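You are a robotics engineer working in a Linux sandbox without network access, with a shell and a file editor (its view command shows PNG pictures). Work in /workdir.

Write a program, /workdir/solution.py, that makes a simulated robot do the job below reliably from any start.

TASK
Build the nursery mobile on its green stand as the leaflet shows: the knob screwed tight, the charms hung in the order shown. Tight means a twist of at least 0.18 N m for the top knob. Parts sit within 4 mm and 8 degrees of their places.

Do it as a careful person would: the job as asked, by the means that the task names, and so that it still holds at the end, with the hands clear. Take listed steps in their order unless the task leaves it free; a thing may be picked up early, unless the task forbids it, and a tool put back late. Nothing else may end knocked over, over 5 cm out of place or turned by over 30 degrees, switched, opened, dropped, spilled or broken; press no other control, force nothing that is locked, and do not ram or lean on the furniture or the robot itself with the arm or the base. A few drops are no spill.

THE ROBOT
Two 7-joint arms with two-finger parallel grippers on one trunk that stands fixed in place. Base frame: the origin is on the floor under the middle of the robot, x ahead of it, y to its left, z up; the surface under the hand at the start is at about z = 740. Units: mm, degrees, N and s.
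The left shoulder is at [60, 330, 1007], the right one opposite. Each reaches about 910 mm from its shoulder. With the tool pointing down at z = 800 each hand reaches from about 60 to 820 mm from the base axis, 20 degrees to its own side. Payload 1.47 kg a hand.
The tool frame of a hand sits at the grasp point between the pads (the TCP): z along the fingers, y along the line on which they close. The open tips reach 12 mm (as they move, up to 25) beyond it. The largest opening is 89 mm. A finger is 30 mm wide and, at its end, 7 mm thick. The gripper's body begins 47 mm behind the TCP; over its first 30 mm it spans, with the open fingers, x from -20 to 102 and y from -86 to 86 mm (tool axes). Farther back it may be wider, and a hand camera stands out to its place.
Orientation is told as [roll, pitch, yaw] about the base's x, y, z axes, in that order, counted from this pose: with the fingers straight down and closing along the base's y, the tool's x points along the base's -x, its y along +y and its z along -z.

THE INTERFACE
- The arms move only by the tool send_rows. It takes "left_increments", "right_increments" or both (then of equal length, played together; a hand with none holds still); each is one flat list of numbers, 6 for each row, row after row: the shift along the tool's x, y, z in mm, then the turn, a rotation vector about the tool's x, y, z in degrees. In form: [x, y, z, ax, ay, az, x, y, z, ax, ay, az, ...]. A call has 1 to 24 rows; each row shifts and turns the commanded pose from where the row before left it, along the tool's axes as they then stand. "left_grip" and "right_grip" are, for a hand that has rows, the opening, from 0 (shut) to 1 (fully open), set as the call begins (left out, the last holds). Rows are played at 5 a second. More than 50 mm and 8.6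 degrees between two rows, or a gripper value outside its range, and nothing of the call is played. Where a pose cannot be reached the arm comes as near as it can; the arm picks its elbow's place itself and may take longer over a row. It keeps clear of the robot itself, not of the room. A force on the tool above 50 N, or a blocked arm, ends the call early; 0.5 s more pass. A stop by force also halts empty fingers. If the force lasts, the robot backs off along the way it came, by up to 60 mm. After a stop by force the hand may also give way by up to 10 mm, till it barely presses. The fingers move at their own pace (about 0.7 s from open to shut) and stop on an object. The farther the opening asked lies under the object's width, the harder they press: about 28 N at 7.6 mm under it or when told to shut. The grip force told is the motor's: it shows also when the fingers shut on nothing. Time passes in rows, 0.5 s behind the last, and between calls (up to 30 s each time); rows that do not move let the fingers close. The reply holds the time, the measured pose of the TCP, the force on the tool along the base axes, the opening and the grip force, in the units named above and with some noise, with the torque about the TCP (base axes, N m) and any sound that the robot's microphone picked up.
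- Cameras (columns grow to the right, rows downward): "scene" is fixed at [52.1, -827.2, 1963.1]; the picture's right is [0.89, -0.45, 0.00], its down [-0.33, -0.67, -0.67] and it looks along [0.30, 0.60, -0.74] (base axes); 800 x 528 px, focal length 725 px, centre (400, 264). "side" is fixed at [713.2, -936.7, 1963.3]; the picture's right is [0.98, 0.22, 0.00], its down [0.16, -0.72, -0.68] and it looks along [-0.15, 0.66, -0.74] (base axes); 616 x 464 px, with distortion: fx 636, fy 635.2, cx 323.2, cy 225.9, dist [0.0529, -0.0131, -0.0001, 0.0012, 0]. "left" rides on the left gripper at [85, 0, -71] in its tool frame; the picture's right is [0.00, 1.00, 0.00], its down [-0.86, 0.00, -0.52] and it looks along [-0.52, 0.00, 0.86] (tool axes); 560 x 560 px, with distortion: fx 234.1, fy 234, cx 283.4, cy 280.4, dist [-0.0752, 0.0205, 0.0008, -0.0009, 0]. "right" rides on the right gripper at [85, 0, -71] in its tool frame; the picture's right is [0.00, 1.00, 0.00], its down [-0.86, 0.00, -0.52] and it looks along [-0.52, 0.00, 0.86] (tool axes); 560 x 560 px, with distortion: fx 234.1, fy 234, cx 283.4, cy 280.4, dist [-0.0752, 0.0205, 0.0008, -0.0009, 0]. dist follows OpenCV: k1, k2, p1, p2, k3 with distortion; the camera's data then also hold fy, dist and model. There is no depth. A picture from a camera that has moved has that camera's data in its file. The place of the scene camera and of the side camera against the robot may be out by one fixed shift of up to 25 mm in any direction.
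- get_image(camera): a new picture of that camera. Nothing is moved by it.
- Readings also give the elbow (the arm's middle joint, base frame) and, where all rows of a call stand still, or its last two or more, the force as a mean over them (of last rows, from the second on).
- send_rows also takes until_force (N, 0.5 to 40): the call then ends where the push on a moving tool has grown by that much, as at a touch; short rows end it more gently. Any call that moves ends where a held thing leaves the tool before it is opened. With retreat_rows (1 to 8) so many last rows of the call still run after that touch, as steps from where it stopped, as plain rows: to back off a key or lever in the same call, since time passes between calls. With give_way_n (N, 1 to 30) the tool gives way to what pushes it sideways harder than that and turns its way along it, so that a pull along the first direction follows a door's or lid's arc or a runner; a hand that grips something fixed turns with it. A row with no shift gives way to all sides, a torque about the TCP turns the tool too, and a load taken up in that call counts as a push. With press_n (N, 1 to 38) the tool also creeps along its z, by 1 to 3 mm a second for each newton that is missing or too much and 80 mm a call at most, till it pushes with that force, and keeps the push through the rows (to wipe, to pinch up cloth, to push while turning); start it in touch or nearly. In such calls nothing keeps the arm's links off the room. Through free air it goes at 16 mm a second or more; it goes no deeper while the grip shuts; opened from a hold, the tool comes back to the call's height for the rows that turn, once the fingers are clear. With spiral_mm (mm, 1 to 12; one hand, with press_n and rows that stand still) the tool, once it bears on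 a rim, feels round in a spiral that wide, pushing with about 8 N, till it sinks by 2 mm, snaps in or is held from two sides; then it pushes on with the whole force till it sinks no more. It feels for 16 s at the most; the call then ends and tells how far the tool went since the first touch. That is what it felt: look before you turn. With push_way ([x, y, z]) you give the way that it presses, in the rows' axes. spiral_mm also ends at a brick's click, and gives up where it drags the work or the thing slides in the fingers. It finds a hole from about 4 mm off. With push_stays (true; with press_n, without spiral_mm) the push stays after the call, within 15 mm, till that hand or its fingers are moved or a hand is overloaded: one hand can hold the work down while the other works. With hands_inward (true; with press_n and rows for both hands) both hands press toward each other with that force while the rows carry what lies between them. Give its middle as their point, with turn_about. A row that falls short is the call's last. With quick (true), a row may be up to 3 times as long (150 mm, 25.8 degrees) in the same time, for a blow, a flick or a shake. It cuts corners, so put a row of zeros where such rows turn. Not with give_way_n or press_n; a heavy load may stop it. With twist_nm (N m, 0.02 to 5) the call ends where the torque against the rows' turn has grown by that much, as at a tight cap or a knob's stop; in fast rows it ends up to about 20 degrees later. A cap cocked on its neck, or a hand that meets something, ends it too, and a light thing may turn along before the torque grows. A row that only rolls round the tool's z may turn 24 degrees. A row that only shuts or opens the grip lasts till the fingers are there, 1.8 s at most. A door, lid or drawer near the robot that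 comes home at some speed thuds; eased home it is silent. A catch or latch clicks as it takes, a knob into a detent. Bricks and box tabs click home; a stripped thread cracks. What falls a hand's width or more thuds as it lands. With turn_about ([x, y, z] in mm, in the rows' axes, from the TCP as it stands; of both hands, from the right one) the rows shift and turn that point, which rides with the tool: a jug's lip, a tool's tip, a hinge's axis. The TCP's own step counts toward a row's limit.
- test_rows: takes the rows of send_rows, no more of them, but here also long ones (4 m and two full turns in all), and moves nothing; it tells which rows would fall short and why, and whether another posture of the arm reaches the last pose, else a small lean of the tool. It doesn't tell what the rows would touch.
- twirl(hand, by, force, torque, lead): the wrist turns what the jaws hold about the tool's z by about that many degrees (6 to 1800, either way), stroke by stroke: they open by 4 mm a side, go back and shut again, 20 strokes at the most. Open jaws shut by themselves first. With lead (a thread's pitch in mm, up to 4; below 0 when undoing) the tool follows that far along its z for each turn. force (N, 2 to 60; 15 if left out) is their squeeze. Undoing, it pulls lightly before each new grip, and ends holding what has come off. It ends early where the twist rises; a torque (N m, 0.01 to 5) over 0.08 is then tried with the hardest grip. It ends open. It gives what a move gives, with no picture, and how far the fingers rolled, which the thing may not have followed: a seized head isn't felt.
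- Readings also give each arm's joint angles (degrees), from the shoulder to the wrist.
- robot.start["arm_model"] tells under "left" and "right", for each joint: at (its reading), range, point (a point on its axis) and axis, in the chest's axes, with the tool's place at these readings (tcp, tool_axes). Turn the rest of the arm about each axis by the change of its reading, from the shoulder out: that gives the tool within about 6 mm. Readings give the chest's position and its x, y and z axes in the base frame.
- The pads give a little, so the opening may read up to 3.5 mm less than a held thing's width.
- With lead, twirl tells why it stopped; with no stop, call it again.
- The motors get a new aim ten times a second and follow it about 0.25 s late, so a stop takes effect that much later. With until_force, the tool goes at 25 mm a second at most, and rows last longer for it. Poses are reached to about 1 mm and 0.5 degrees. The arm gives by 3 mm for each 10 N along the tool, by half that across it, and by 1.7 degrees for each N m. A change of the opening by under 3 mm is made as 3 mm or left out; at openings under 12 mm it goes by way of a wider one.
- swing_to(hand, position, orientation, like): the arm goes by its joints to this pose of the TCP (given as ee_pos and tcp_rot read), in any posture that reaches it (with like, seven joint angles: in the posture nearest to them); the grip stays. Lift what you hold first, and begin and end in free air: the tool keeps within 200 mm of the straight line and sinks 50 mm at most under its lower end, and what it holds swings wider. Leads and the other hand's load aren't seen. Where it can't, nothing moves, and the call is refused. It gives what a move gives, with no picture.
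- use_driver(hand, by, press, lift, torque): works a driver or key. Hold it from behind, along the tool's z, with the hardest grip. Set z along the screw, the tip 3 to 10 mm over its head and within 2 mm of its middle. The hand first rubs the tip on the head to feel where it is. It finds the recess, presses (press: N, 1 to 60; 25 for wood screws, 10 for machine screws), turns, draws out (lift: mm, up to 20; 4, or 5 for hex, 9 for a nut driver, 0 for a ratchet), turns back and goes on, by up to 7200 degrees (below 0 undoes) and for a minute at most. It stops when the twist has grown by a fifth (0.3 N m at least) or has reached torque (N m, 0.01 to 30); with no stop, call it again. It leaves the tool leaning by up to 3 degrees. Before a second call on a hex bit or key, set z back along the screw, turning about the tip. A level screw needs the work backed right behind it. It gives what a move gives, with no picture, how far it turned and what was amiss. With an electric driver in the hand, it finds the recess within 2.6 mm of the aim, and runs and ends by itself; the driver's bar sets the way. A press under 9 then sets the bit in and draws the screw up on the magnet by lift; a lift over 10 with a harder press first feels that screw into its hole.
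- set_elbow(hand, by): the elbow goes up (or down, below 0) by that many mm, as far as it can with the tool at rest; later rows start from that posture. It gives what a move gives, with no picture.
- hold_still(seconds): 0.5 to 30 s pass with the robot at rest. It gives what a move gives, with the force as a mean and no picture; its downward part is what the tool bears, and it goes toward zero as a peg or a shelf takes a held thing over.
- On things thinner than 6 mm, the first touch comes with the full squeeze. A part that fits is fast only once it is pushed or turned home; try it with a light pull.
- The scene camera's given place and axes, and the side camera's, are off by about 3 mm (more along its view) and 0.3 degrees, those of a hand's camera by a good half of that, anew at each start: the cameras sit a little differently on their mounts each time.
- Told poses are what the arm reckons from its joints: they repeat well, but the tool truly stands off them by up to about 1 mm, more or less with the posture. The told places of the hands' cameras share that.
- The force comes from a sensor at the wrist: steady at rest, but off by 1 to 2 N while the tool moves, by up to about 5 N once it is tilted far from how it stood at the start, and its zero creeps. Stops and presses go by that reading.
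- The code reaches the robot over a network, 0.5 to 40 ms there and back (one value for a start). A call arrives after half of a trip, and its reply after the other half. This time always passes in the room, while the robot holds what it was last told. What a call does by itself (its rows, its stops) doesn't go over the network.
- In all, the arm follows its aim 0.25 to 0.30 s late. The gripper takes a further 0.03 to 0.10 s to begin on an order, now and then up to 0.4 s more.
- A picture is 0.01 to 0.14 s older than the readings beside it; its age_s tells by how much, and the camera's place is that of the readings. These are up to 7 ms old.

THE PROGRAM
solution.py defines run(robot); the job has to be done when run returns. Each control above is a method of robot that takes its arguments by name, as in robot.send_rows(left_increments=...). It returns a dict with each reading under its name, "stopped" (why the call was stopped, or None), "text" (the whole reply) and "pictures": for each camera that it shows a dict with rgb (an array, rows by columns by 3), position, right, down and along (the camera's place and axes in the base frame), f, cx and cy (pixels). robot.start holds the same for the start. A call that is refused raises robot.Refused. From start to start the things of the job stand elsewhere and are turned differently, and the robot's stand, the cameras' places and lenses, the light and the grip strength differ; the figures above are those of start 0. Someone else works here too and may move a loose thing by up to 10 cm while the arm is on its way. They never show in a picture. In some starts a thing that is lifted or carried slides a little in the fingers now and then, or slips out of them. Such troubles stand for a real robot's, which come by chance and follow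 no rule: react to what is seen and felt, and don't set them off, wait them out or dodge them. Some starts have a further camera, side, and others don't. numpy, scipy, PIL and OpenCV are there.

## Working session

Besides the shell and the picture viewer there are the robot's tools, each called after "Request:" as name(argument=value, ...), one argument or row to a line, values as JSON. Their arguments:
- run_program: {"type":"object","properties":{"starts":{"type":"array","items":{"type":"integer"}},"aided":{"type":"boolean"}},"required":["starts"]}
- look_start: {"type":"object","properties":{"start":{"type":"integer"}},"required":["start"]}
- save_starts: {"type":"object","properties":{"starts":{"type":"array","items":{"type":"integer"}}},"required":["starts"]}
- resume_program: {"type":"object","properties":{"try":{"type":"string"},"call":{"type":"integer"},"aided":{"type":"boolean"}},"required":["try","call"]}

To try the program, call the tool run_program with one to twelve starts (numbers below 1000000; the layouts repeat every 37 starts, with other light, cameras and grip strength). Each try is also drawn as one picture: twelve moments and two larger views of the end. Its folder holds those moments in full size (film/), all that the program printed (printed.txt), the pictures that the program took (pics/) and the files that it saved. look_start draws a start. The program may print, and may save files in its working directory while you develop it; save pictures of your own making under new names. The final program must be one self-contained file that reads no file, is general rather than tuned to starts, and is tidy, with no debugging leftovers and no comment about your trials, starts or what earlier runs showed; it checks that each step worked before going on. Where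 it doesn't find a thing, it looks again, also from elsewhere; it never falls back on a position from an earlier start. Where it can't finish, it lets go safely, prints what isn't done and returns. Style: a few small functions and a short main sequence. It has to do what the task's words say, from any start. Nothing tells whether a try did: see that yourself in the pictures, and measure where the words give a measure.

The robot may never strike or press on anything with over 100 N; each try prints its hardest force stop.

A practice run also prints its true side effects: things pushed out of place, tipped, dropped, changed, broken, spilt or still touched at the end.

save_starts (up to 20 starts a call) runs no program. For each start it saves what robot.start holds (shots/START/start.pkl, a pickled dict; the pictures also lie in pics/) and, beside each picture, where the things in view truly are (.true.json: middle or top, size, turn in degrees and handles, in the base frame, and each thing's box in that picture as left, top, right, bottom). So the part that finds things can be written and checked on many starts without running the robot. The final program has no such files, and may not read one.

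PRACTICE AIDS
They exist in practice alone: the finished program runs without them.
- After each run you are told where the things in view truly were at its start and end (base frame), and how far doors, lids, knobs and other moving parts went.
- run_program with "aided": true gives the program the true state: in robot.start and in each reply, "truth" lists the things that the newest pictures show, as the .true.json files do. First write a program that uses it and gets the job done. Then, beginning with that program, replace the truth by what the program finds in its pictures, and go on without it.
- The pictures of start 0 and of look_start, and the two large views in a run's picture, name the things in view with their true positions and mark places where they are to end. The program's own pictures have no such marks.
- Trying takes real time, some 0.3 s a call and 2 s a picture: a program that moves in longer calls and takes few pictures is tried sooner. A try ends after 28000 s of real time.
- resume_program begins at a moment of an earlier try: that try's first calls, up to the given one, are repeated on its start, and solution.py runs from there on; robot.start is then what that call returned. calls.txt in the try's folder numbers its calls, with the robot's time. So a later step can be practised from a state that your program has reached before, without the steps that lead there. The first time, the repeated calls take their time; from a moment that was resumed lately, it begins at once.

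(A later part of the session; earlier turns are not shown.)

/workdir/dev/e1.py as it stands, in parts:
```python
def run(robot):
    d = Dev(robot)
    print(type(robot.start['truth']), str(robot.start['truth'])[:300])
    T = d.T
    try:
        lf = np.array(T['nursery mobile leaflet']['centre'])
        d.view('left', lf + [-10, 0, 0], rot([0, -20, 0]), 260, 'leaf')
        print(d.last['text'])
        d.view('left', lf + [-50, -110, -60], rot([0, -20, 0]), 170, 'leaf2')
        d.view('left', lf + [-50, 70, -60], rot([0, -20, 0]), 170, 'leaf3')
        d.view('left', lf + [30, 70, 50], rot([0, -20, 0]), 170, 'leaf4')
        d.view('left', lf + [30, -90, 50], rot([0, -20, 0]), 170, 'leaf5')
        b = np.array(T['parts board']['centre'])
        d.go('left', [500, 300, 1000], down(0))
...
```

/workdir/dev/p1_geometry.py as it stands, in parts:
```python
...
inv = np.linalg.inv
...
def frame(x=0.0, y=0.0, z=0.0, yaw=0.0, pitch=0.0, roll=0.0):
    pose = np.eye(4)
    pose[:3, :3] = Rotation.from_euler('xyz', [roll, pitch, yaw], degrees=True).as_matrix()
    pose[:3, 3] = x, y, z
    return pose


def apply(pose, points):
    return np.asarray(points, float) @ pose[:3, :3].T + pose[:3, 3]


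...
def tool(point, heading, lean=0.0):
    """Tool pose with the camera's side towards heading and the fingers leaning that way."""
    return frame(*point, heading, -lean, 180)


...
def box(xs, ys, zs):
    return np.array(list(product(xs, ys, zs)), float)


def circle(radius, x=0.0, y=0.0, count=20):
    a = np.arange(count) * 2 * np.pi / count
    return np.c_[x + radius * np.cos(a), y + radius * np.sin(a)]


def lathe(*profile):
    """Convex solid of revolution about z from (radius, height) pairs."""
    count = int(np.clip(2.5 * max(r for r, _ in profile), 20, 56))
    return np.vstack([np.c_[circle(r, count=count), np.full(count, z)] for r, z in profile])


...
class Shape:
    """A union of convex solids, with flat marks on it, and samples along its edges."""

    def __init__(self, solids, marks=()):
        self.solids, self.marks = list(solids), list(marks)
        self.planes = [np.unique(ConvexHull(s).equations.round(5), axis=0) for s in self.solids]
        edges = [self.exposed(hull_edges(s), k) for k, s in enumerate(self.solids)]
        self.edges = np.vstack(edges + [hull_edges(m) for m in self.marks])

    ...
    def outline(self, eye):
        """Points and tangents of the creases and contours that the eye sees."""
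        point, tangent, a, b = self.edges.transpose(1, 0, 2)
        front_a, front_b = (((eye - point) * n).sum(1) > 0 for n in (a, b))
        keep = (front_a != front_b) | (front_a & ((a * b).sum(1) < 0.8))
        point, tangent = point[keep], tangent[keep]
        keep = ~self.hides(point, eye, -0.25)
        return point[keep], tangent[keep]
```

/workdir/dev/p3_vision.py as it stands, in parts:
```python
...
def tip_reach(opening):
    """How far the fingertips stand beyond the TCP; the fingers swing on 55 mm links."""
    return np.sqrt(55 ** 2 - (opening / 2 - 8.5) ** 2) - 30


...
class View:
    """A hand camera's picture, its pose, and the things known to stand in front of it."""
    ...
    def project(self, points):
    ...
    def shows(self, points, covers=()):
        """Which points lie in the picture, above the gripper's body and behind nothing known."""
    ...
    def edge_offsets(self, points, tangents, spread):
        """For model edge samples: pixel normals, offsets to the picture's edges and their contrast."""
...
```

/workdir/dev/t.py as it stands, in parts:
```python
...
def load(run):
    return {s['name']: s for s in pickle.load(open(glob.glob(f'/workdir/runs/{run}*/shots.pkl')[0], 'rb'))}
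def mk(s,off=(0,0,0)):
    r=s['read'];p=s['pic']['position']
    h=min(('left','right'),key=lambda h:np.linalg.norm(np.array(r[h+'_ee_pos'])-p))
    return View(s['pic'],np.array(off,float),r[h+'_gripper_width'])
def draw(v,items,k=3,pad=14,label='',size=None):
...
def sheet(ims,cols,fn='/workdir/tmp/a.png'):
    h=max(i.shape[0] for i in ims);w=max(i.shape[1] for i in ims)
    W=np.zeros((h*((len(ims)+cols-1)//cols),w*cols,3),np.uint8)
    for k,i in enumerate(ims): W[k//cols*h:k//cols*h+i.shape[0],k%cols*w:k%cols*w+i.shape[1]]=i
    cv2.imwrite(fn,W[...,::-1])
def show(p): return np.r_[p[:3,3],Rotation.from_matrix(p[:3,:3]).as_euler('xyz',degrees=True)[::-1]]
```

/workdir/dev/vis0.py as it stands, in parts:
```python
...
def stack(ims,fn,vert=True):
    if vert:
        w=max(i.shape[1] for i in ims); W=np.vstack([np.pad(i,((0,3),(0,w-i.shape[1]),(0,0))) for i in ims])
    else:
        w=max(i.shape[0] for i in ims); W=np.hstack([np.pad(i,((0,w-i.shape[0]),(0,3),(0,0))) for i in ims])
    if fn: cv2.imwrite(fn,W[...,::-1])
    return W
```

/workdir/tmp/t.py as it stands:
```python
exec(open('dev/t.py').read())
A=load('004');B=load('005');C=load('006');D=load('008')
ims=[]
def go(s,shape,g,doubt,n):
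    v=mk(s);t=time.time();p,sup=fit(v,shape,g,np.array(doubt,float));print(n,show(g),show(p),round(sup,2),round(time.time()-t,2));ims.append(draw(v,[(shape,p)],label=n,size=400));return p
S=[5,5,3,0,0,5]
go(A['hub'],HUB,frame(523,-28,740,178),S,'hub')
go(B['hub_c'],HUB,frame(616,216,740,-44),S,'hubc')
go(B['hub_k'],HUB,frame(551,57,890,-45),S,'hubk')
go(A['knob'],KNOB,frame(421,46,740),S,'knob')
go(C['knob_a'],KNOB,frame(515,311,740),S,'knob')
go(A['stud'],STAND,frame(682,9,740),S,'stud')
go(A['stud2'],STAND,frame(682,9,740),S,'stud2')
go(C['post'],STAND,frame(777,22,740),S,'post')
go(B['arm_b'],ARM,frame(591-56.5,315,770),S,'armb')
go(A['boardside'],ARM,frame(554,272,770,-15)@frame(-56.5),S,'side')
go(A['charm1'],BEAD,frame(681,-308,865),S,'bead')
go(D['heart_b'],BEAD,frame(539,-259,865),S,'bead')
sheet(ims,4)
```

```bash
cd /workdir; cat > tmp/leaf.py <<'E'
exec(open('/workdir/dev/t.py').read())
LF={0:(873,189,-82),1:(921,352,-87),2:(814,353,-86),3:(833,347,-92),4:(919,354,-77),5:(810,441,-88),6:(865,138,-82),7:(953,301,-83),8:(893,161,-78),9:(945,381,-101),10:(970,411,-77),11:(988,174,-90),35:None}
ims=[]
for f in sorted(glob.glob('runs/009_*')+glob.glob('runs/01[01]_*'),key=lambda f:int(f.split('start')[1])):
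    n=int(f.split('start')[1]); S={s['name']:s for s in pickle.load(open(f+'/shots.pkl','rb'))}
    s=S['leaf']
    if n not in LF:
        t=[x for x in s['truth'] if x['name']=='nursery mobile leaflet'][0]; LF[n]=(*t['centre'][:2],t['yaw'])
    x,y,a=LF[n]; v=mk(s)
    P=frame(x,y,873,a+90)
    U,V=np.meshgrid(np.arange(215,-215,-1.25),np.arange(0,-170,-1.25))
    pts=np.stack([V*0.589-2,U,V*0.808],-1)
    uv=v.project(apply(P,pts)).astype(np.float32)
    im=cv2.remap(s['pic']['rgb'],uv,None,cv2.INTER_CUBIC); cv2.putText(im,str(n),(2,12),0,0.5,(255,0,0),1); ims.append(im)
sheet(ims,4); pickle.dump(LF,open('tmp/leaflets.pkl','wb'))
E
python tmp/leaf.py
```

```text
(no output)
```

View /workdir/tmp/a.png

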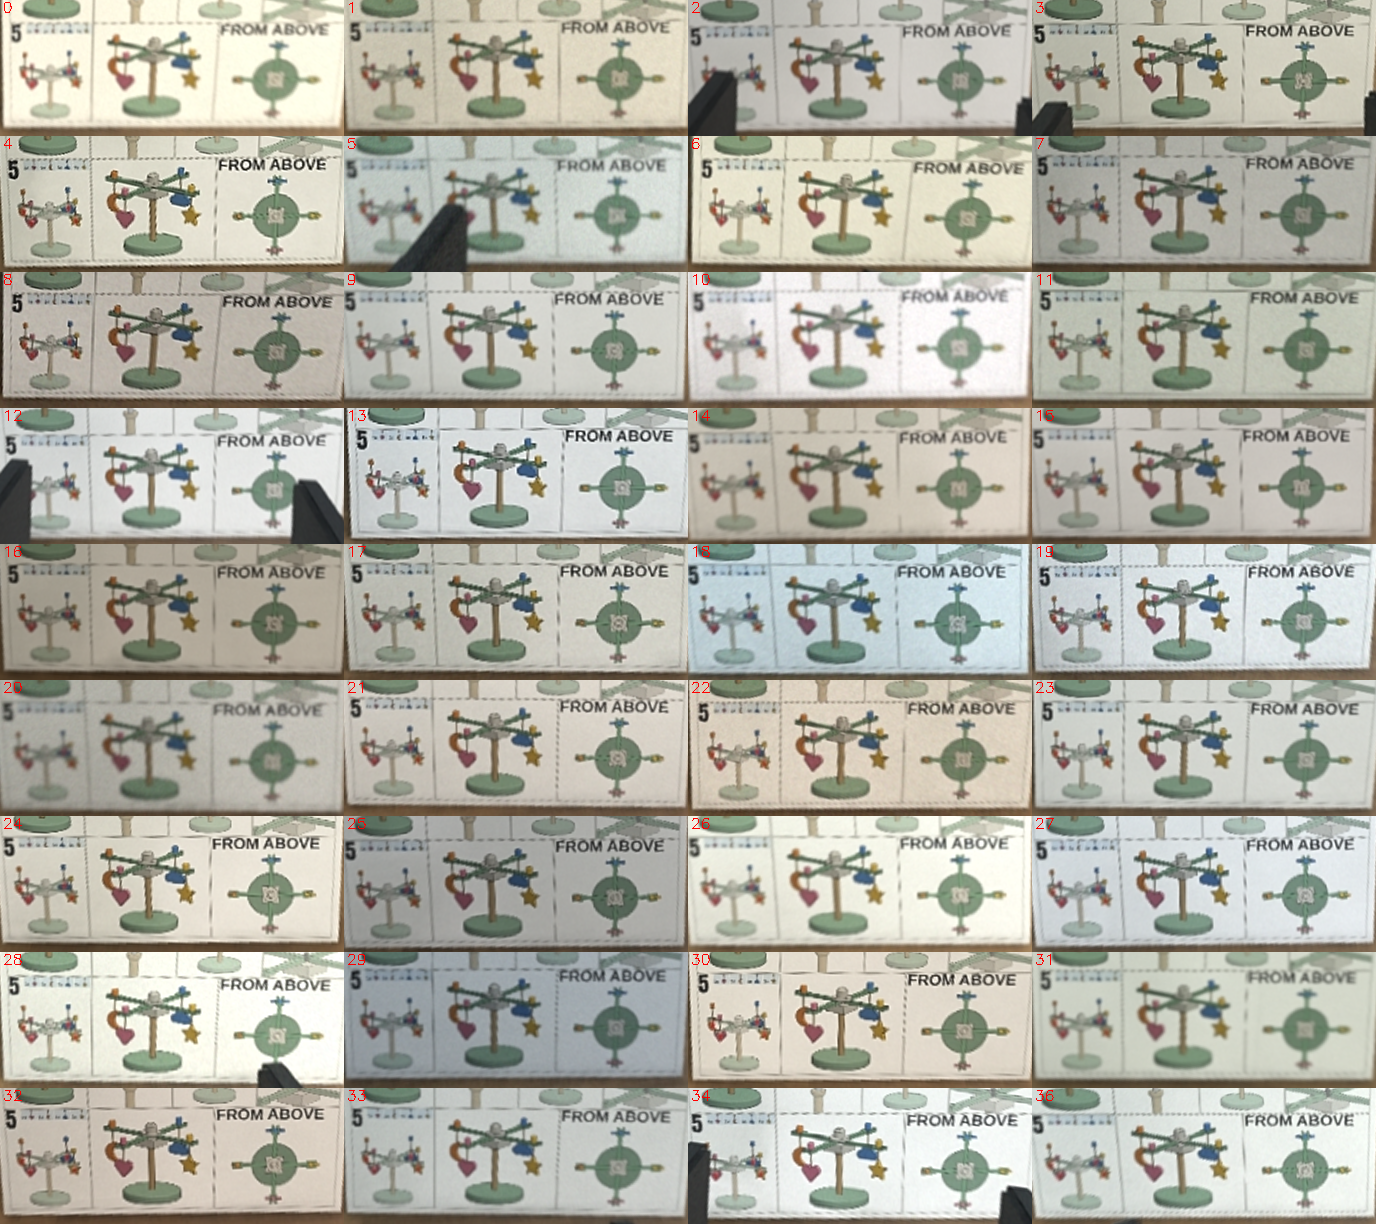

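```bash
cd /workdir; cat >> dev/t.py <<'E'

def surveys():
    out={}
    for f in sorted(glob.glob('/workdir/runs/009_*')+glob.glob('/workdir/runs/01[01]_*'),key=lambda f:int(f.split('start')[1])):
        out[int(f.split('start')[1])]={s['name']:s for s in pickle.load(open(f+'/shots.pkl','rb'))}
    return out
def truth(n):
    T={}
    for f in glob.glob(f'/workdir/shots/{n%37}/pics/000_*.true.json'):
        for x in json.load(open(f))['things']:
            l=T.setdefault(x['name'],[])
            if not any(y['centre']==x['centre'] for y in l): l.append(x)
    return T
E
cat > tmp/m.py <<'E'
exec(open('/workdir/dev/t.py').read())
S=surveys()
ims=[cv2.resize(s['M']['pic']['rgb'][20:500],None,fx=.42,fy=.42,interpolation=cv2.INTER_AREA) for n,s in S.items()]
sheet(ims,6)
E
python tmp/m.py
```

```text
(no output)
```

View /workdir/tmp/a.png

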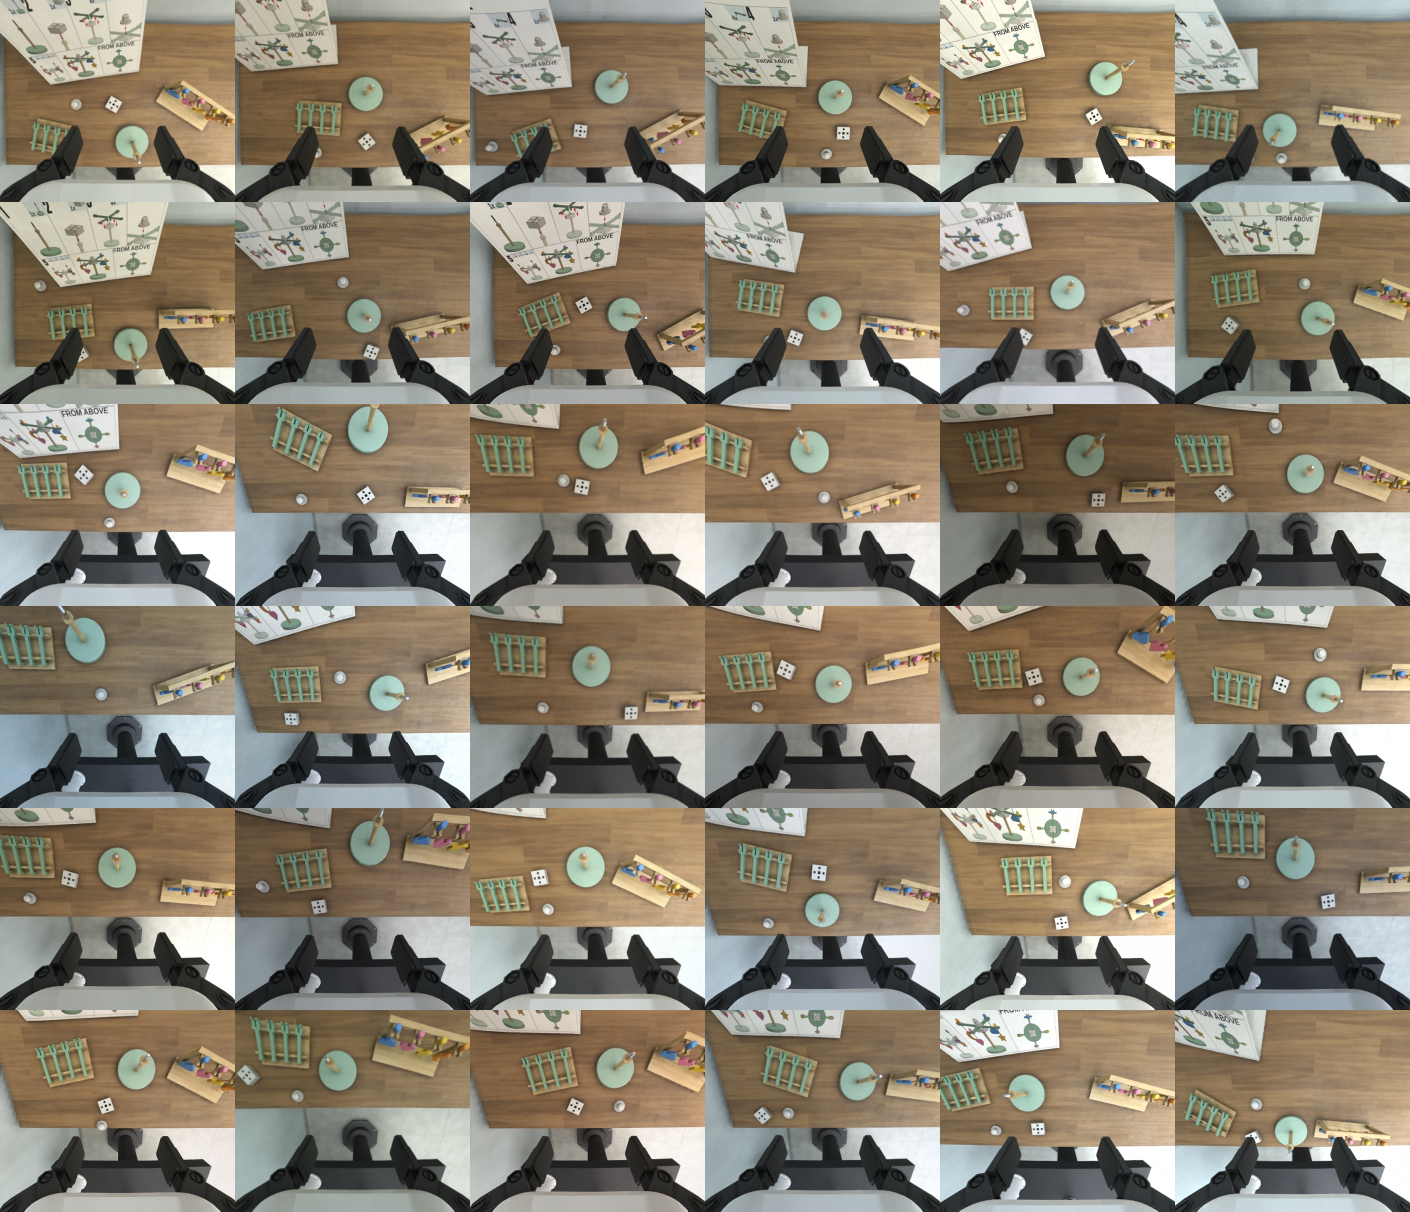

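```bash
cd /workdir; cat > tmp/m.py <<'E'
exec(open('/workdir/dev/t.py').read())
S=surveys()
s=S[4]['leaf']; v=mk(s); print(s['read']['left_gripper_width'], show(inv(v.tool)@v.eye))
v.covers=[]
raw=s['pic']['rgb'].astype(np.float32)/255
v.rgb=raw**0.6
w=s['read']['left_gripper_width'];tip=tip_reach(w)
ims=[]
for sg in (-1,1):
    F=Shape([box((-15, 15), (sg * w/2, sg * (w/2 + 7)), (tip - 45, tip))])
    ims.append(draw(v,[(F,v.tool)],k=5,pad=22))
sheet(ims,2)
st=pickle.load(open('shots/0/start.pkl','rb')); print(st['arm_model']['left']['range'],st['arm_model']['right']['range'])
E
python tmp/m.py
```

```text
88.9 [ 85.    -0.   -71.    90.     0.   -31.13]
[[-175.0, 175.0], [-116.0, 118.0], [-175.0, 175.0], [-3.0, 181.0], [-175.0, 175.0], [-95.0, 178.0], [-175.0, 175.0]] [[-175.0, 175.0], [-116.0, 118.0], [-175.0, 175.0], [-3.0, 181.0], [-175.0, 175.0], [-95.0, 178.0], [-175.0, 175.0]]
```

View /workdir/tmp/a.png

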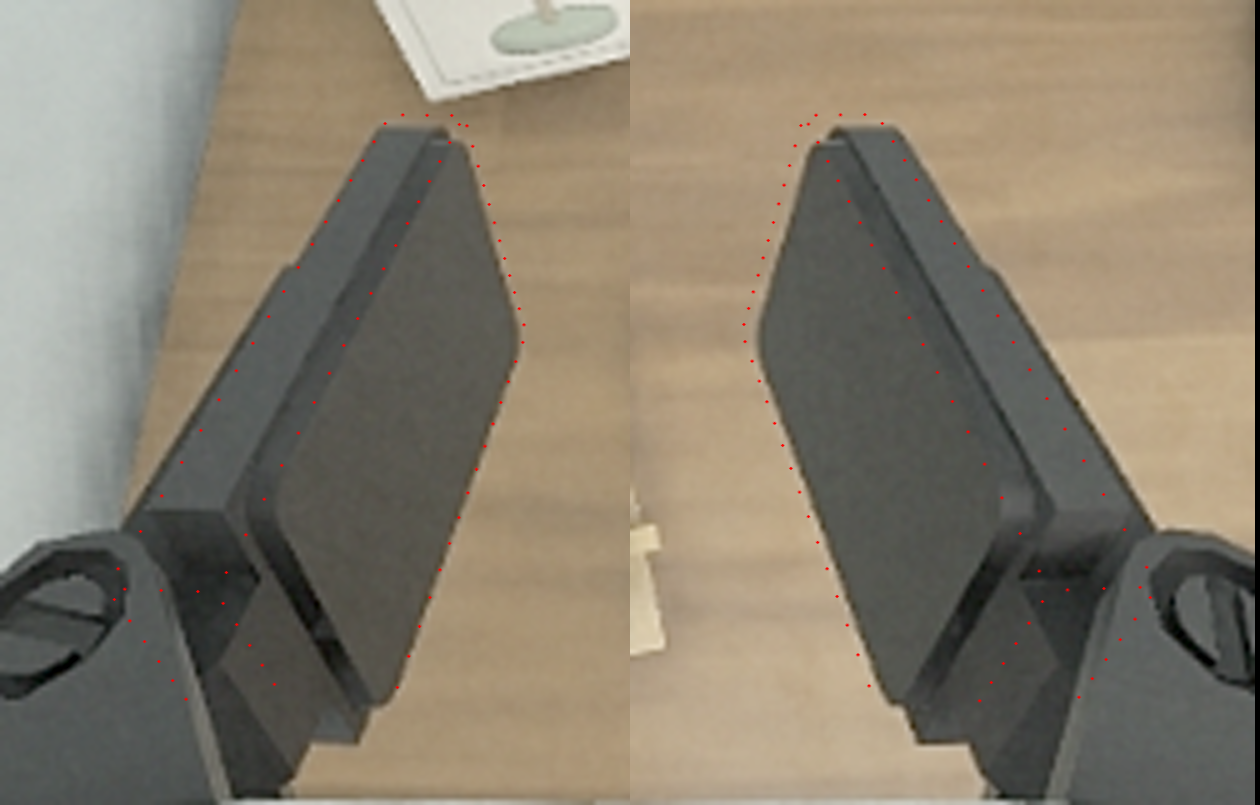

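```bash
cd /workdir; cat > tmp/m.py <<'E'
exec(open('/workdir/dev/t.py').read())
S=surveys()
def model(w,a=14,b=1.0,c=7.0,d=0):
    tip,half=tip_reach(w)+d,w/2
    return Shape([box((-a,a),(s*half,s*(half+2)),(tip-34,tip-b)) for s in(-1,1)]+[box((-15,15),(s*(half+2),s*(half+c)),(tip-34,tip)) for s in(-1,1)])
F=model(88.87)
res=[];G={}
for n,sh in S.items():
    row=[]
    for nm in (['leaf','L','M','R'] if n<12 else ['leaf','L','R']):
        v=mk(sh[nm]); v.covers=[]
        p,sup=fit(v,F,v.tool,[3,3,3,0,0,0],v.tool[:3,:3],spread=7)
        p,sup=fit(v,F,p,[3,3,3,0,0,0],v.tool[:3,:3],spread=2)
        off=-(inv(v.tool)@p)[:3,3]; row.append(np.r_[off,sup])
        if nm=='leaf' or (nm=='R' and n<12):
            res.append(off)
            pts,tg=F.outline(apply(inv(p),v.eye[:3,3])); nrm,o,con=v.edge_offsets(apply(p,pts),tg@p[:3,:3].T,1.0)
            o=o*np.sign(np.where(abs(nrm[:,0])>.2,nrm[:,0]*-np.sign(pts[:,1]),nrm[:,1]))
            for q,t,oo,cc in zip(pts,tg,o,con):
                ax=abs(t).argmax(); key=(int(ax),)+tuple(float(round(abs(q[i]) if i==1 else q[i],1)) for i in range(3) if i!=ax)
                G.setdefault(key,[]).append((oo,cc))
    if n<12 or n%4==0: print(n,*row)
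res=np.array(res); print(res.mean(0),res.std(0))
for k,g in sorted(G.items()): print(k,len(g),np.median(g,axis=0))
E
python tmp/m.py
```

```text
0 [ 0.5   0.83 -1.43  0.48] [ 0.46  0.78 -1.38  0.49] [ 0.47  0.83 -1.39  0.51] [ 2.7   1.58 -2.18  0.52]
1 [-2.13 -1.76  2.67  0.51] [-2.07 -1.75  2.73  0.52] [-2.12 -1.75  2.64  0.49] [ 0.95  0.49 -2.49  0.49]
2 [0.26 0.68 0.15 0.52] [0.24 0.69 0.2  0.5 ] [0.25 0.72 0.24 0.51] [-2.36  2.09  1.96  0.26]
3 [-1.   -0.04  0.79  0.58] [-1.11 -0.03  0.81  0.55] [-1.11 -0.01  0.86  0.48] [-2.13  0.78  1.51  0.53]
4 [-1.24 -0.47  0.96  0.49] [-1.09 -0.47  0.93  0.59] [-1.21 -0.46  0.93  0.52] [-1.19 -1.1  -1.53  0.44]
5 [-2.95 -0.59  0.64  0.49] [-2.96 -0.56  0.73  0.52] [-3.01 -0.55  0.82  0.45] [-1.31 -0.86 -0.62  0.44]
6 [-1.62 -0.32  0.87  0.53] [-1.67 -0.31  0.86  0.55] [-1.65 -0.32  0.92  0.53] [ 0.89 -0.47 -0.94  0.48]
7 [-1.51  2.56 -0.1   0.49] [-1.48  2.55 -0.05  0.47] [-1.55  2.55 -0.02  0.51] [-0.71  0.73  0.41  0.53]
8 [-0.6   0.46  0.6   0.52] [-0.64  0.45  0.68  0.53] [-0.64  0.48  0.68  0.52] [-2.84 -1.4   2.32  0.46]
9 [-2.75  1.08  2.29  0.48] [-2.78  1.08  2.29  0.49] [-2.77  1.1   2.3   0.46] [-1.76 -0.25 -0.65  0.52]
10 [-1.19  0.03 -0.51  0.52] [-1.11  0.05 -0.5   0.49] [-1.11  0.04 -0.5   0.53] [-1.78 -0.65  0.69  0.48]
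11 [-2.    1.74  2.57  0.3 ] [-1.99  1.74  2.28  0.36] [-2.02  1.8   4.03  0.43] [ 0.11 -0.18 -0.59  0.54]
12 [ 0.05  0.43 -1.19  0.54] [ 0.14  0.47 -1.3   0.57] [ 0.62  0.51 -0.55  0.56]
16 [-0.93 -0.21 -0.5   0.5 ] [-0.89 -0.17 -0.54  0.5 ] [-0.71 -0.78  0.48  0.48]
20 [-1.03 -0.98  1.47  0.35] [-0.99 -0.98  0.98  0.36] [ 0.53  0.09 -0.55  0.52]
24 [-1.78  1.48 -1.53  0.47] [-1.74  1.54 -1.57  0.53] [-0.95  0.08  2.87  0.51]
28 [ 0.43 -0.31 -0.02  0.42] [ 0.5  -0.32 -0.15  0.47] [-0.87  2.23  2.33  0.5 ]
32 [-0.19 -0.41 -0.49  0.51] [-0.13 -0.41 -0.54  0.58] [-1.48  2.01  2.13  0.47]
36 [-0.22 -0.38  0.87  0.49] [-0.19 -0.4   0.89  0.57] [-0.85  0.45  0.67  0.51]
[-0.96  0.    0.23] [1.27 1.05 1.35]
(0, 44.4, -22.4) 1056 [-0.11  0.47]
(0, 44.4, 10.6) 1056 [-0.11 11.82]
(0, 46.4, 11.6) 96 [-0.45  5.21]
(0, 51.4, -22.4) 1152 [0.29 2.33]
(1, -15.0, -22.4) 192 [0.34 0.69]
(1, -14.0, -22.4) 96 [-0.06  0.54]
(1, 14.0, -22.4) 96 [0.01 0.59]
(1, 14.0, 10.6) 96 [0.99 7.54]
(1, 15.0, -22.4) 192 [-0.07  0.49]
(1, 15.0, 11.6) 192 [-0.34  2.04]
(2, -14.0, 44.4) 1248 [ 1.07 12.49]
(2, 14.0, 44.4) 1248 [0.11 1.57]
(2, 15.0, 46.4) 1344 [-0.28  3.57]
(2, 15.0, 51.4) 1344 [-0.07 11.66]
```

```bash
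cd /workdir; python - <<'E'
s=open('dev/p1_geometry.py').read()
s=s.replace('''    def __init__(self, solids, marks=()):
        self.solids, self.marks = list(solids), list(marks)
''','''    def __init__(self, solids, marks=(), creases=True):
        self.solids, self.marks, self.creases = list(solids), list(marks), creases
''').replace("keep = (front_a != front_b) | (front_a & ((a * b).sum(1) < 0.8))","keep = (front_a != front_b) | (front_a & ((a * b).sum(1) < 0.8) & self.creases)")
open('dev/p1_geometry.py','w').write(s)
E
cat > tmp/m.py <<'E'
exec(open('/workdir/dev/t.py').read())
S=surveys()
V=[]
for n,sh in S.items():
    for nm in (['leaf','R'] if n<12 else ['leaf']): V.append(mk(sh[nm]))
for n in range(37):
    st=pickle.load(open(f'shots/{n}/start.pkl','rb'))
    if n>=12: V.append(View(st['pictures']['right'],np.zeros(3),89))
def model(xr,c,b):
    return Shape([box((-xr,15),(s*44.45,s*c),(-22,b)) for s in(-1,1)],creases=False)
par=np.array([15,51.4,10.6])
for it in range(3):
    F=model(*par); res=[];G={};sp=[]
    for v in V:
        v.covers=[]
        p,sup=fit(v,F,v.tool,[3,3,3,0,0,0],v.tool[:3,:3],spread=7)
        off=-(inv(v.tool)@p)[:3,3]; res.append(off); sp.append(sup)
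        pts,tg=F.outline(apply(inv(p),v.eye[:3,3])); nrm,o,con=v.edge_offsets(apply(p,pts),tg@p[:3,:3].T,1.0)
        o=o*np.sign(np.where(abs(nrm[:,0])>.2,nrm[:,0]*-np.sign(pts[:,1]),nrm[:,1]))
        for q,t,oo,cc in zip(pts,tg,o,con):
            ax=abs(t).argmax(); key=(int(ax),)+tuple(float(round(abs(q[i]) if i==1 else q[i],1)) for i in range(3) if i!=ax)
            G.setdefault(key,[]).append((oo,cc))
    res=np.array(res); print(par,res.mean(0),res.std(0),np.percentile(sp,[0,10,50]))
    for k,g in sorted(G.items()): print('  ',k,len(g),np.median(g,axis=0))
    par=[np.array([15.5,51.2,10.5]),np.array([15.8,51.0,10.4]),0][it]
E
python tmp/m.py
```

```text
[15.  51.4 10.6] [-0.83  0.2   0.51] [1.2  1.11 1.61] [0.54 0.62 0.68]
   (0, 44.4, 10.6) 1752 [ 0.08 12.64]
   (0, 51.4, -22.0) 1752 [-0.02  2.29]
   (1, -15.0, -22.0) 438 [0.24 0.66]
   (1, 15.0, 10.6) 438 [ 1.29 11.42]
   (2, -15.0, 44.4) 1898 [ 0.13 13.09]
   (2, 15.0, 51.4) 1898 [-0.25 12.93]
[15.5 51.2 10.5] [-1.21  0.2   0.5 ] [1.2  1.11 1.54] [0.54 0.58 0.67]
   (0, 44.4, 10.5) 1752 [ 0.17 12.61]
   (0, 51.2, -22.0) 1752 [-0.23  2.31]
   (1, -15.5, -22.0) 438 [-0.05  0.66]
   (1, 15.0, 10.5) 438 [ 1.69 11.31]
   (2, -15.5, 44.4) 1898 [ 0.04 13.02]
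   (2, 15.0, 51.2) 1898 [-0.11 12.88]
[15.8 51.  10.4] [-1.51  0.2   0.42] [1.21 1.1  1.44] [0.5  0.57 0.65]
   (0, 44.4, 10.4) 1752 [ 0.21 12.41]
   (0, 51.0, -22.0) 1752 [-0.3   2.41]
   (1, -15.8, -22.0) 438 [-0.13  0.75]
   (1, 15.0, 10.4) 438 [ 1.84 10.75]
   (2, -15.8, 44.4) 1898 [ 0.04 13.05]
   (2, 15.0, 51.0) 1898 [-0.07 12.78]
```

```bash
cd /workdir; python - <<'E'
s=open('dev/p1_geometry.py').read()
s=s.replace('''    def __init__(self, solids, marks=(), creases=True):
        self.solids, self.marks, self.creases = list(solids), list(marks), creases
''','''    def __init__(self, solids, marks=()):
        self.solids, self.marks = list(solids), list(marks)
''').replace("keep = (front_a != front_b) | (front_a & ((a * b).sum(1) < 0.8) & self.creases)","keep = (front_a != front_b) | (front_a & ((a * b).sum(1) < 0.8))")
open('dev/p1_geometry.py','w').write(s)
s=open('tmp/m.py').read()
a=s.index('def model'); b=s.index('par=')
s=s[:a]+'''def wire(a,b): return np.array([p+d for p in (np.array(a,float),np.array(b,float)) for d in box(*[(-.02,.02)]*3)])
def model(xr,xf,c,b,t):
    return Shape([wire(*e) for s in(-1,1) for e in [((-12,s*44.45,b),(12,s*44.45,b)),((-xr,s*44.45,-20),(-xr,s*44.45,8)),((xf,s*c,-3),(xf,s*c,10)),((xf,s*47,t),(xf,s*50.5,t))]])
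'''+s[b:]
s=s.replace('par=np.array([15,51.4,10.6])','par=np.array([14.2,15.8,51.0,10.3,11.3])').replace('[np.array([15.5,51.2,10.5]),np.array([15.8,51.0,10.4]),0][it]','[np.array([14,16,50.5,10.3,11]),np.array([14,16,50.5,10,11]),0][it]')
s=s.replace("round(abs(q[i]) if i==1 else q[i],1)","round(abs(q[i]) if i==1 else q[i],0)").replace("print('  ',k,len(g),np.median(g,axis=0))","len(g)>700 and print('  ',k,len(g),np.median(g,axis=0))")
open('tmp/m.py','w').write(s)
E
python tmp/m.py
```

```text
[14.2 15.8 51.  10.3 11.3] [-0.17  0.21  0.09] [1.19 1.1  1.61] [0.69 0.76 0.83]
   (0, 44.0, 10.0) 4380 [-0.02 12.87]
   (2, -14.0, 44.0) 4818 [ 0.24 13.1 ]
   (2, 16.0, 51.0) 2336 [-0.64 12.17]
[14.  16.  50.5 10.3 11. ] [0.06 0.21 0.08] [1.2  1.1  1.61] [0.55 0.65 0.7 ]
   (0, 44.0, 10.0) 4380 [-0.04 12.88]
   (2, -14.0, 44.0) 4818 [ 0.22 13.14]
   (2, 16.0, 50.0) 1460 [-1.66 12.26]
   (2, 16.0, 51.0) 876 [-1.52 11.37]
[14.  16.  50.5 10.  11. ] [ 0.05  0.21 -0.22] [1.2  1.1  1.61] [0.59 0.66 0.71]
   (0, 44.0, 10.0) 4380 [-0.05 12.87]
   (2, -14.0, 44.0) 4818 [ 0.23 13.07]
   (2, 16.0, 50.0) 1460 [-1.64 12.01]
   (2, 16.0, 51.0) 876 [-1.49 11.07]
```

```bash
cd /workdir; cat > tmp/m.py <<'E'
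exec(open('/workdir/dev/t.py').read())
S=surveys()
def wire(a,b): return np.array([p+d for p in (np.array(a,float),np.array(b,float)) for d in box(*[(-.02,.02)]*3)])
def model(xr,xf,c,b,t):
    return Shape([wire(*e) for s in(-1,1) for e in [((-12,s*44.45,b),(12,s*44.45,b)),((-xr,s*44.45,-20),(-xr,s*44.45,8)),((xf,s*c,-3),(xf,s*c,10)),((xf,s*47,t),(xf,s*50.5,t))]])
F=model(14,16,51.45,10.2,11.3)
def cal(s):
    v=mk(s); v.covers=[]
    p,sup=fit(v,F,v.tool,[3,3,3,0,0,0],v.tool[:3,:3],spread=7)
    return np.r_[-(inv(v.tool)@p)[:3,3],sup]
R=np.array([[cal(sh[k]) for k in ('leaf','L','M','R')] for n,sh in S.items()])
print(R[:,[0,3]].mean((0,1)),R[:,[0,3]].std((0,1)),R[...,3].min(0)); print(np.abs(R[:,1]-R[:,0]).max(0),np.abs(R[:,2]-R[:,0]).max(0))
OFF={n:(R[i,0,:3],R[i,3,:3]) for i,n in enumerate(S)}; pickle.dump(OFF,open('tmp/off.pkl','wb'))
print(OFF[12],OFF[13],OFF[3])
for run,n,items in [('005',12,[('hub_a','mobile hub'),('hub_b','mobile hub'),('arm_a','mobile arm'),('arm_b','mobile arm')]),('006',13,[('hub','mobile hub'),('knob_a','top knob'),('knob_c','mobile hub'),('post2','mobile stand')]),('004',3,[('hub','mobile hub'),('knob','top knob'),('boardtop','mobile arm'),('stud','mobile stand')])]:
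    D=load(run)
    for nm,th in items:
        s=D[nm]; v=mk(s,OFF[n][0])
        for t in [x for x in s['truth'] if x['name']==th][:2]:
            shape={'mobile hub':HUB,'mobile arm':ARM,'top knob':KNOB,'mobile stand':STAND}[th]
            g=frame(*t['centre'][:2],t['foot_top_z'][0],t['yaw'])
            if shape is ARM: g=g@frame(-56.5,0,18)
            p,sup=fit(v,shape,g,[5,5,5,0,0,5])
            print(run,nm,th,show(p)[:4]-show(g)[:4],round(sup,2))
E
python tmp/m.py
```

```text
[0.29 0.16 0.04 0.83] [1.19 1.09 1.61 0.05] [0.83 0.8  0.76 0.71]
[0.17 0.15 0.2  0.1 ] [0.19 0.05 0.33 0.1 ]
(array([ 1.24,  0.49, -1.35]), array([ 1.75,  0.46, -0.81])) (array([ 1.7 , -2.27, -0.12]), array([ 0.7 , -0.27, -1.7 ])) (array([0.12, 0.04, 0.38]), array([-1.01,  0.74,  1.13]))
005 hub_a mobile hub [-0.92  0.52  0.17 -0.01] 1.0
005 hub_b mobile hub [-0.53  0.08  0.05  0.06] 1.0
005 arm_a mobile arm [-0.26  0.2  -0.7  -0.08] 0.84
005 arm_a mobile arm [-0.22  0.17 -0.6  -0.06] 0.9
005 arm_b mobile arm [-3.37  4.23 -2.68  0.29] 0.67
005 arm_b mobile arm [ 0.09  0.39 -0.64 -0.03] 0.74
006 hub mobile hub [-0.88 -1.35  0.25  0.04] 0.97
006 knob_a top knob [ 0.27 -1.37  0.75  1.05] 0.74
006 knob_c mobile hub [-0.4  -0.89 -0.67 -0.28] 0.55
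006 post2 mobile stand [-0.11 -0.22  2.75 -0.6 ] 0.96
004 hub mobile hub [ 0.3   0.11  0.02 -0.51] 1.0
004 knob top knob [-0.48 -0.04  1.74  0.58] 0.83
004 boardtop mobile arm [ 1.01 -0.27  0.5   0.3 ] 0.97
004 boardtop mobile arm [ 0.16  0.32 -0.1   0.27] 0.81
004 stud mobile stand [-0.02  0.36  0.85  0.28] 0.96
```

```bash
cd /workdir; cat > tmp/m.py <<'E'
exec(open('/workdir/dev/t.py').read())
OFF=pickle.load(open('tmp/off.pkl','rb'));ims=[]
for run,n,items in [('004',3,[('knob','top knob'),('stud','mobile stand'),('charm1','mobile stand')]),('006',13,[('knob_a','top knob'),('post2','mobile stand')]),('005',12,[('hub_a','mobile stand')])]:
    D=load(run)
    for nm,th in items:
        s=D[nm]; v=mk(s,OFF[n][int(nm=='charm1')])
        for t in [x for x in s['truth'] if x['name']==th][:2]:
            shape={'mobile hub':HUB,'mobile arm':ARM,'top knob':KNOB,'mobile stand':STAND}[th]
            g=frame(*t['centre'][:2],t['foot_top_z'][0],t['yaw'])
            p,sup=fit(v,shape,g,[5,5,0,0,0,0])
            print(run,nm,th,show(p)[:4]-show(g)[:4],round(sup,2)); ims.append(draw(v,[(shape,p)],size=440))
sheet(ims,3)
E
python tmp/m.py
```

```text
004 knob top knob [ 0.29 -0.    0.   -0.  ] 0.78
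004 stud mobile stand [0.25 0.4  0.   0.  ] 0.92
004 charm1 mobile stand [0. 0. 0. 0.] 0.0
006 knob_a top knob [-0.46 -1.41  0.    0.  ] 0.74
006 post2 mobile stand [-0.07 -0.25  0.   -0.  ] 0.95
005 hub_a mobile stand [-2.46 -0.07  0.   -0.  ] 0.65
```

View /workdir/tmp/a.png

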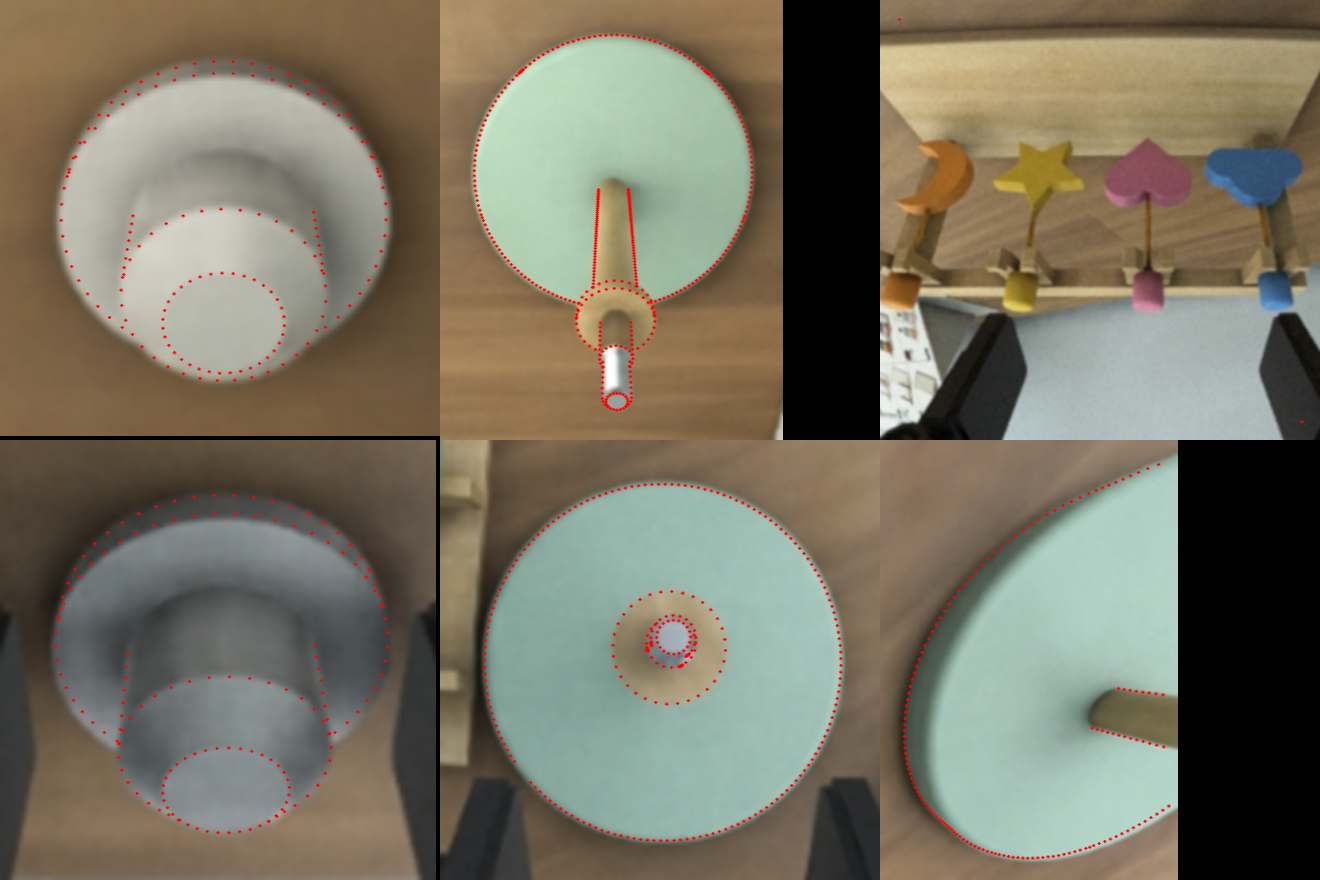

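```bash
cd /workdir; cat > tmp/m.py <<'E'
exec(open('/workdir/dev/t.py').read())
OFF=pickle.load(open('tmp/off.pkl','rb'))
D={k:load(k) for k in ('004','005','006')};N={'004':3,'005':12,'006':13}
def ev(shape,th,lst):
    out=[]
    for run,nm in lst:
        s=D[run][nm]; v=mk(s,OFF[N[run]][0]); t=[x for x in s['truth'] if x['name']==th][0]
        g=frame(*t['centre'][:2],t['foot_top_z'][0]); p,sup=fit(v,shape,g,[5,5,5,0,0,0])
        pts,tg=shape.outline(apply(inv(p),v.eye[:3,3])); k=v.shows(apply(p,pts)); _,o,c=v.edge_offsets(apply(p,pts[k]),tg[k],1.5)
        out.append(np.r_[(p-g)[:3,3],np.mean(np.minimum(abs(o[c>3]),1.5))])
    return out
for h in (5,6,7,8): print('knob',h,*ev(Shape([lathe((25, 0), (25, h)), lathe((14, h), (14, 25), (8, 31))]),'top knob',[('004','knob'),('006','knob_a'),('004','hub')]))
for h,r in ((21,8),(24,8),(26,8),(28,8),(24,8.5)):
    sh=Shape([lathe((75, 0), (75, h-4), (74.3, h-2), (73, h-.7), (71, h)), lathe((r, h), (r, 137)),*STAND.solids[2:]])
    print('stand',h,r,*ev(sh,'mobile stand',[('004','stud'),('006','post2'),('005','hub_a'),('004','knob'),('005','hub_e')]))
S=surveys(); C={}
for n,sh in S.items():
    T=truth(n)
    for nm in 'LMR':
        v=mk(sh[nm],OFF[n][nm=='R'])
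        g=np.stack(np.meshgrid(np.arange(500,700,5.),np.arange(-500,500,5.),[740.]),-1).reshape(-1,3); g=g[v.shows(g)]
        L=np.log(v.rgb+0.01)
        smp=lambda P: cv2.remap(L,v.project(P)[None].astype(np.float32),None,cv2.INTER_LINEAR)[0]
        w=np.median(smp(g),0)
        C.setdefault('wood0',[]).append(w[None])
        def add(k,P):
            P=np.array(P,float); P=P[v.shows(P)]
            if len(P): C.setdefault(k,[]).append(smp(P)-w)
        add('wood',g[::20])
        add('stand',np.c_[circle(55,*T['mobile stand'][0]['centre'][:2]),np.full(20,762)])
        add('hub',apply(frame(*T['mobile hub'][0]['centre'][:2],762,T['mobile hub'][0]['yaw']),box((-18,18),(-18,18),[0])))
        add('knob',np.c_[circle(17,*T['top knob'][0]['centre'][:2],8),np.full(8,750)])
        for a in T['mobile arm']: add('arm',apply(frame(*a['centre'][:2],778,a['yaw']),box((-40,-20,0,20),[0],[0])))
        for c in ('heart','moon','cloud','star'): add(c,[[*T[c+' charm'][0]['centre'][:2],880]])
for k,x in C.items():
    x=np.vstack(x); f=np.c_[x[:,1],x[:,0]-x[:,1],x[:,2]-x[:,1]]
    print(k,len(x),'G',np.percentile(f[:,0],[3,50,97]),'R-G',np.percentile(f[:,1],[3,50,97]),'B-G',np.percentile(f[:,2],[3,50,97]))
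E
python tmp/m.py
```

```text
knob 5 [-0.46 -0.05  1.65  0.53] [ 0.29 -1.37  0.76  0.55] [0.43 0.74 0.55 0.54]
knob 6 [-0.44 -0.02  1.41  0.38] [ 0.25 -1.36  0.78  0.41] [0.42 0.78 0.51 0.38]
knob 7 [-0.43 -0.    1.08  0.26] [ 0.45 -1.34  0.83  0.24] [0.46 0.6  0.71 0.18]
knob 8 [-0.45  0.01  0.89  0.38] [ 0.51 -1.34  0.79  0.44] [0.5  0.42 0.9  0.4 ]
stand 21 8 [-0.01  0.36  0.86  0.34] [-0.11 -0.21  2.74  0.21] [-1.37  0.64  3.61  0.28] [-1.86 -0.93  3.83  0.09] [-2.13 -0.33  0.28  0.54]
stand 24 8 [ 0.09  0.3  -0.03  0.29] [-0.07 -0.27 -0.11  0.16] [-1.95 -0.02  0.69  0.29] [-1.97 -0.92  3.88  0.09] [-2.25 -0.41 -0.11  0.28]
stand 26 8 [ 0.2   0.29 -1.12  0.4 ] [-0.03 -0.33 -2.    0.15] [-2.48 -0.43 -1.57  0.51] [-1.89 -0.92  3.84  0.09] [-2.35 -0.49 -0.71  0.44]
stand 28 8 [ 0.28  0.33 -1.97  0.52] [-0.01 -0.36 -3.9   0.21] [-1.68  0.22 -3.32  0.42] [-1.86 -0.93  3.83  0.09] [-2.42 -0.56 -0.69  0.58]
stand 24 8.5 [ 0.12  0.3  -0.07  0.36] [-0.07 -0.27 -0.11  0.16] [-1.94 -0.06  0.71  0.41] [-1.97 -0.92  3.88  0.09] [-2.26 -0.44 -0.13  0.38]
wood0 108 G [-1.01 -0.78 -0.55] R-G [0.1  0.17 0.24] B-G [-0.38 -0.28 -0.18]
wood 33661 G [-0.37  0.01  0.51] R-G [-0.35  0.01  0.08] B-G [-0.1  -0.    0.21]
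stand 2092 G [0.17 0.46 0.58] R-G [-0.39 -0.33 -0.08] B-G [-0.02  0.17  0.23]
hub 356 G [0.46 0.61 0.73] R-G [-0.22 -0.18 -0.14] B-G [0.21 0.24 0.31]
knob 665 G [0.05 0.35 0.63] R-G [-0.21 -0.17 -0.13] B-G [0.2  0.23 0.28]
arm 1129 G [0.23 0.35 0.45] R-G [-0.46 -0.42 -0.37] B-G [0.06 0.09 0.13]
heart 61 G [0.13 0.25 0.36] R-G [0.15 0.24 0.3 ] B-G [0.4  0.46 0.51]
moon 42 G [0.23 0.36 0.49] R-G [0.08 0.16 0.22] B-G [-0.45 -0.36 -0.23]
cloud 66 G [0.22 0.34 0.41] R-G [-0.69 -0.59 -0.5 ] B-G [0.49 0.6  0.68]
star 52 G [0.43 0.57 0.7 ] R-G [-0.14 -0.07 -0.  ] B-G [-0.66 -0.55 -0.37]
```

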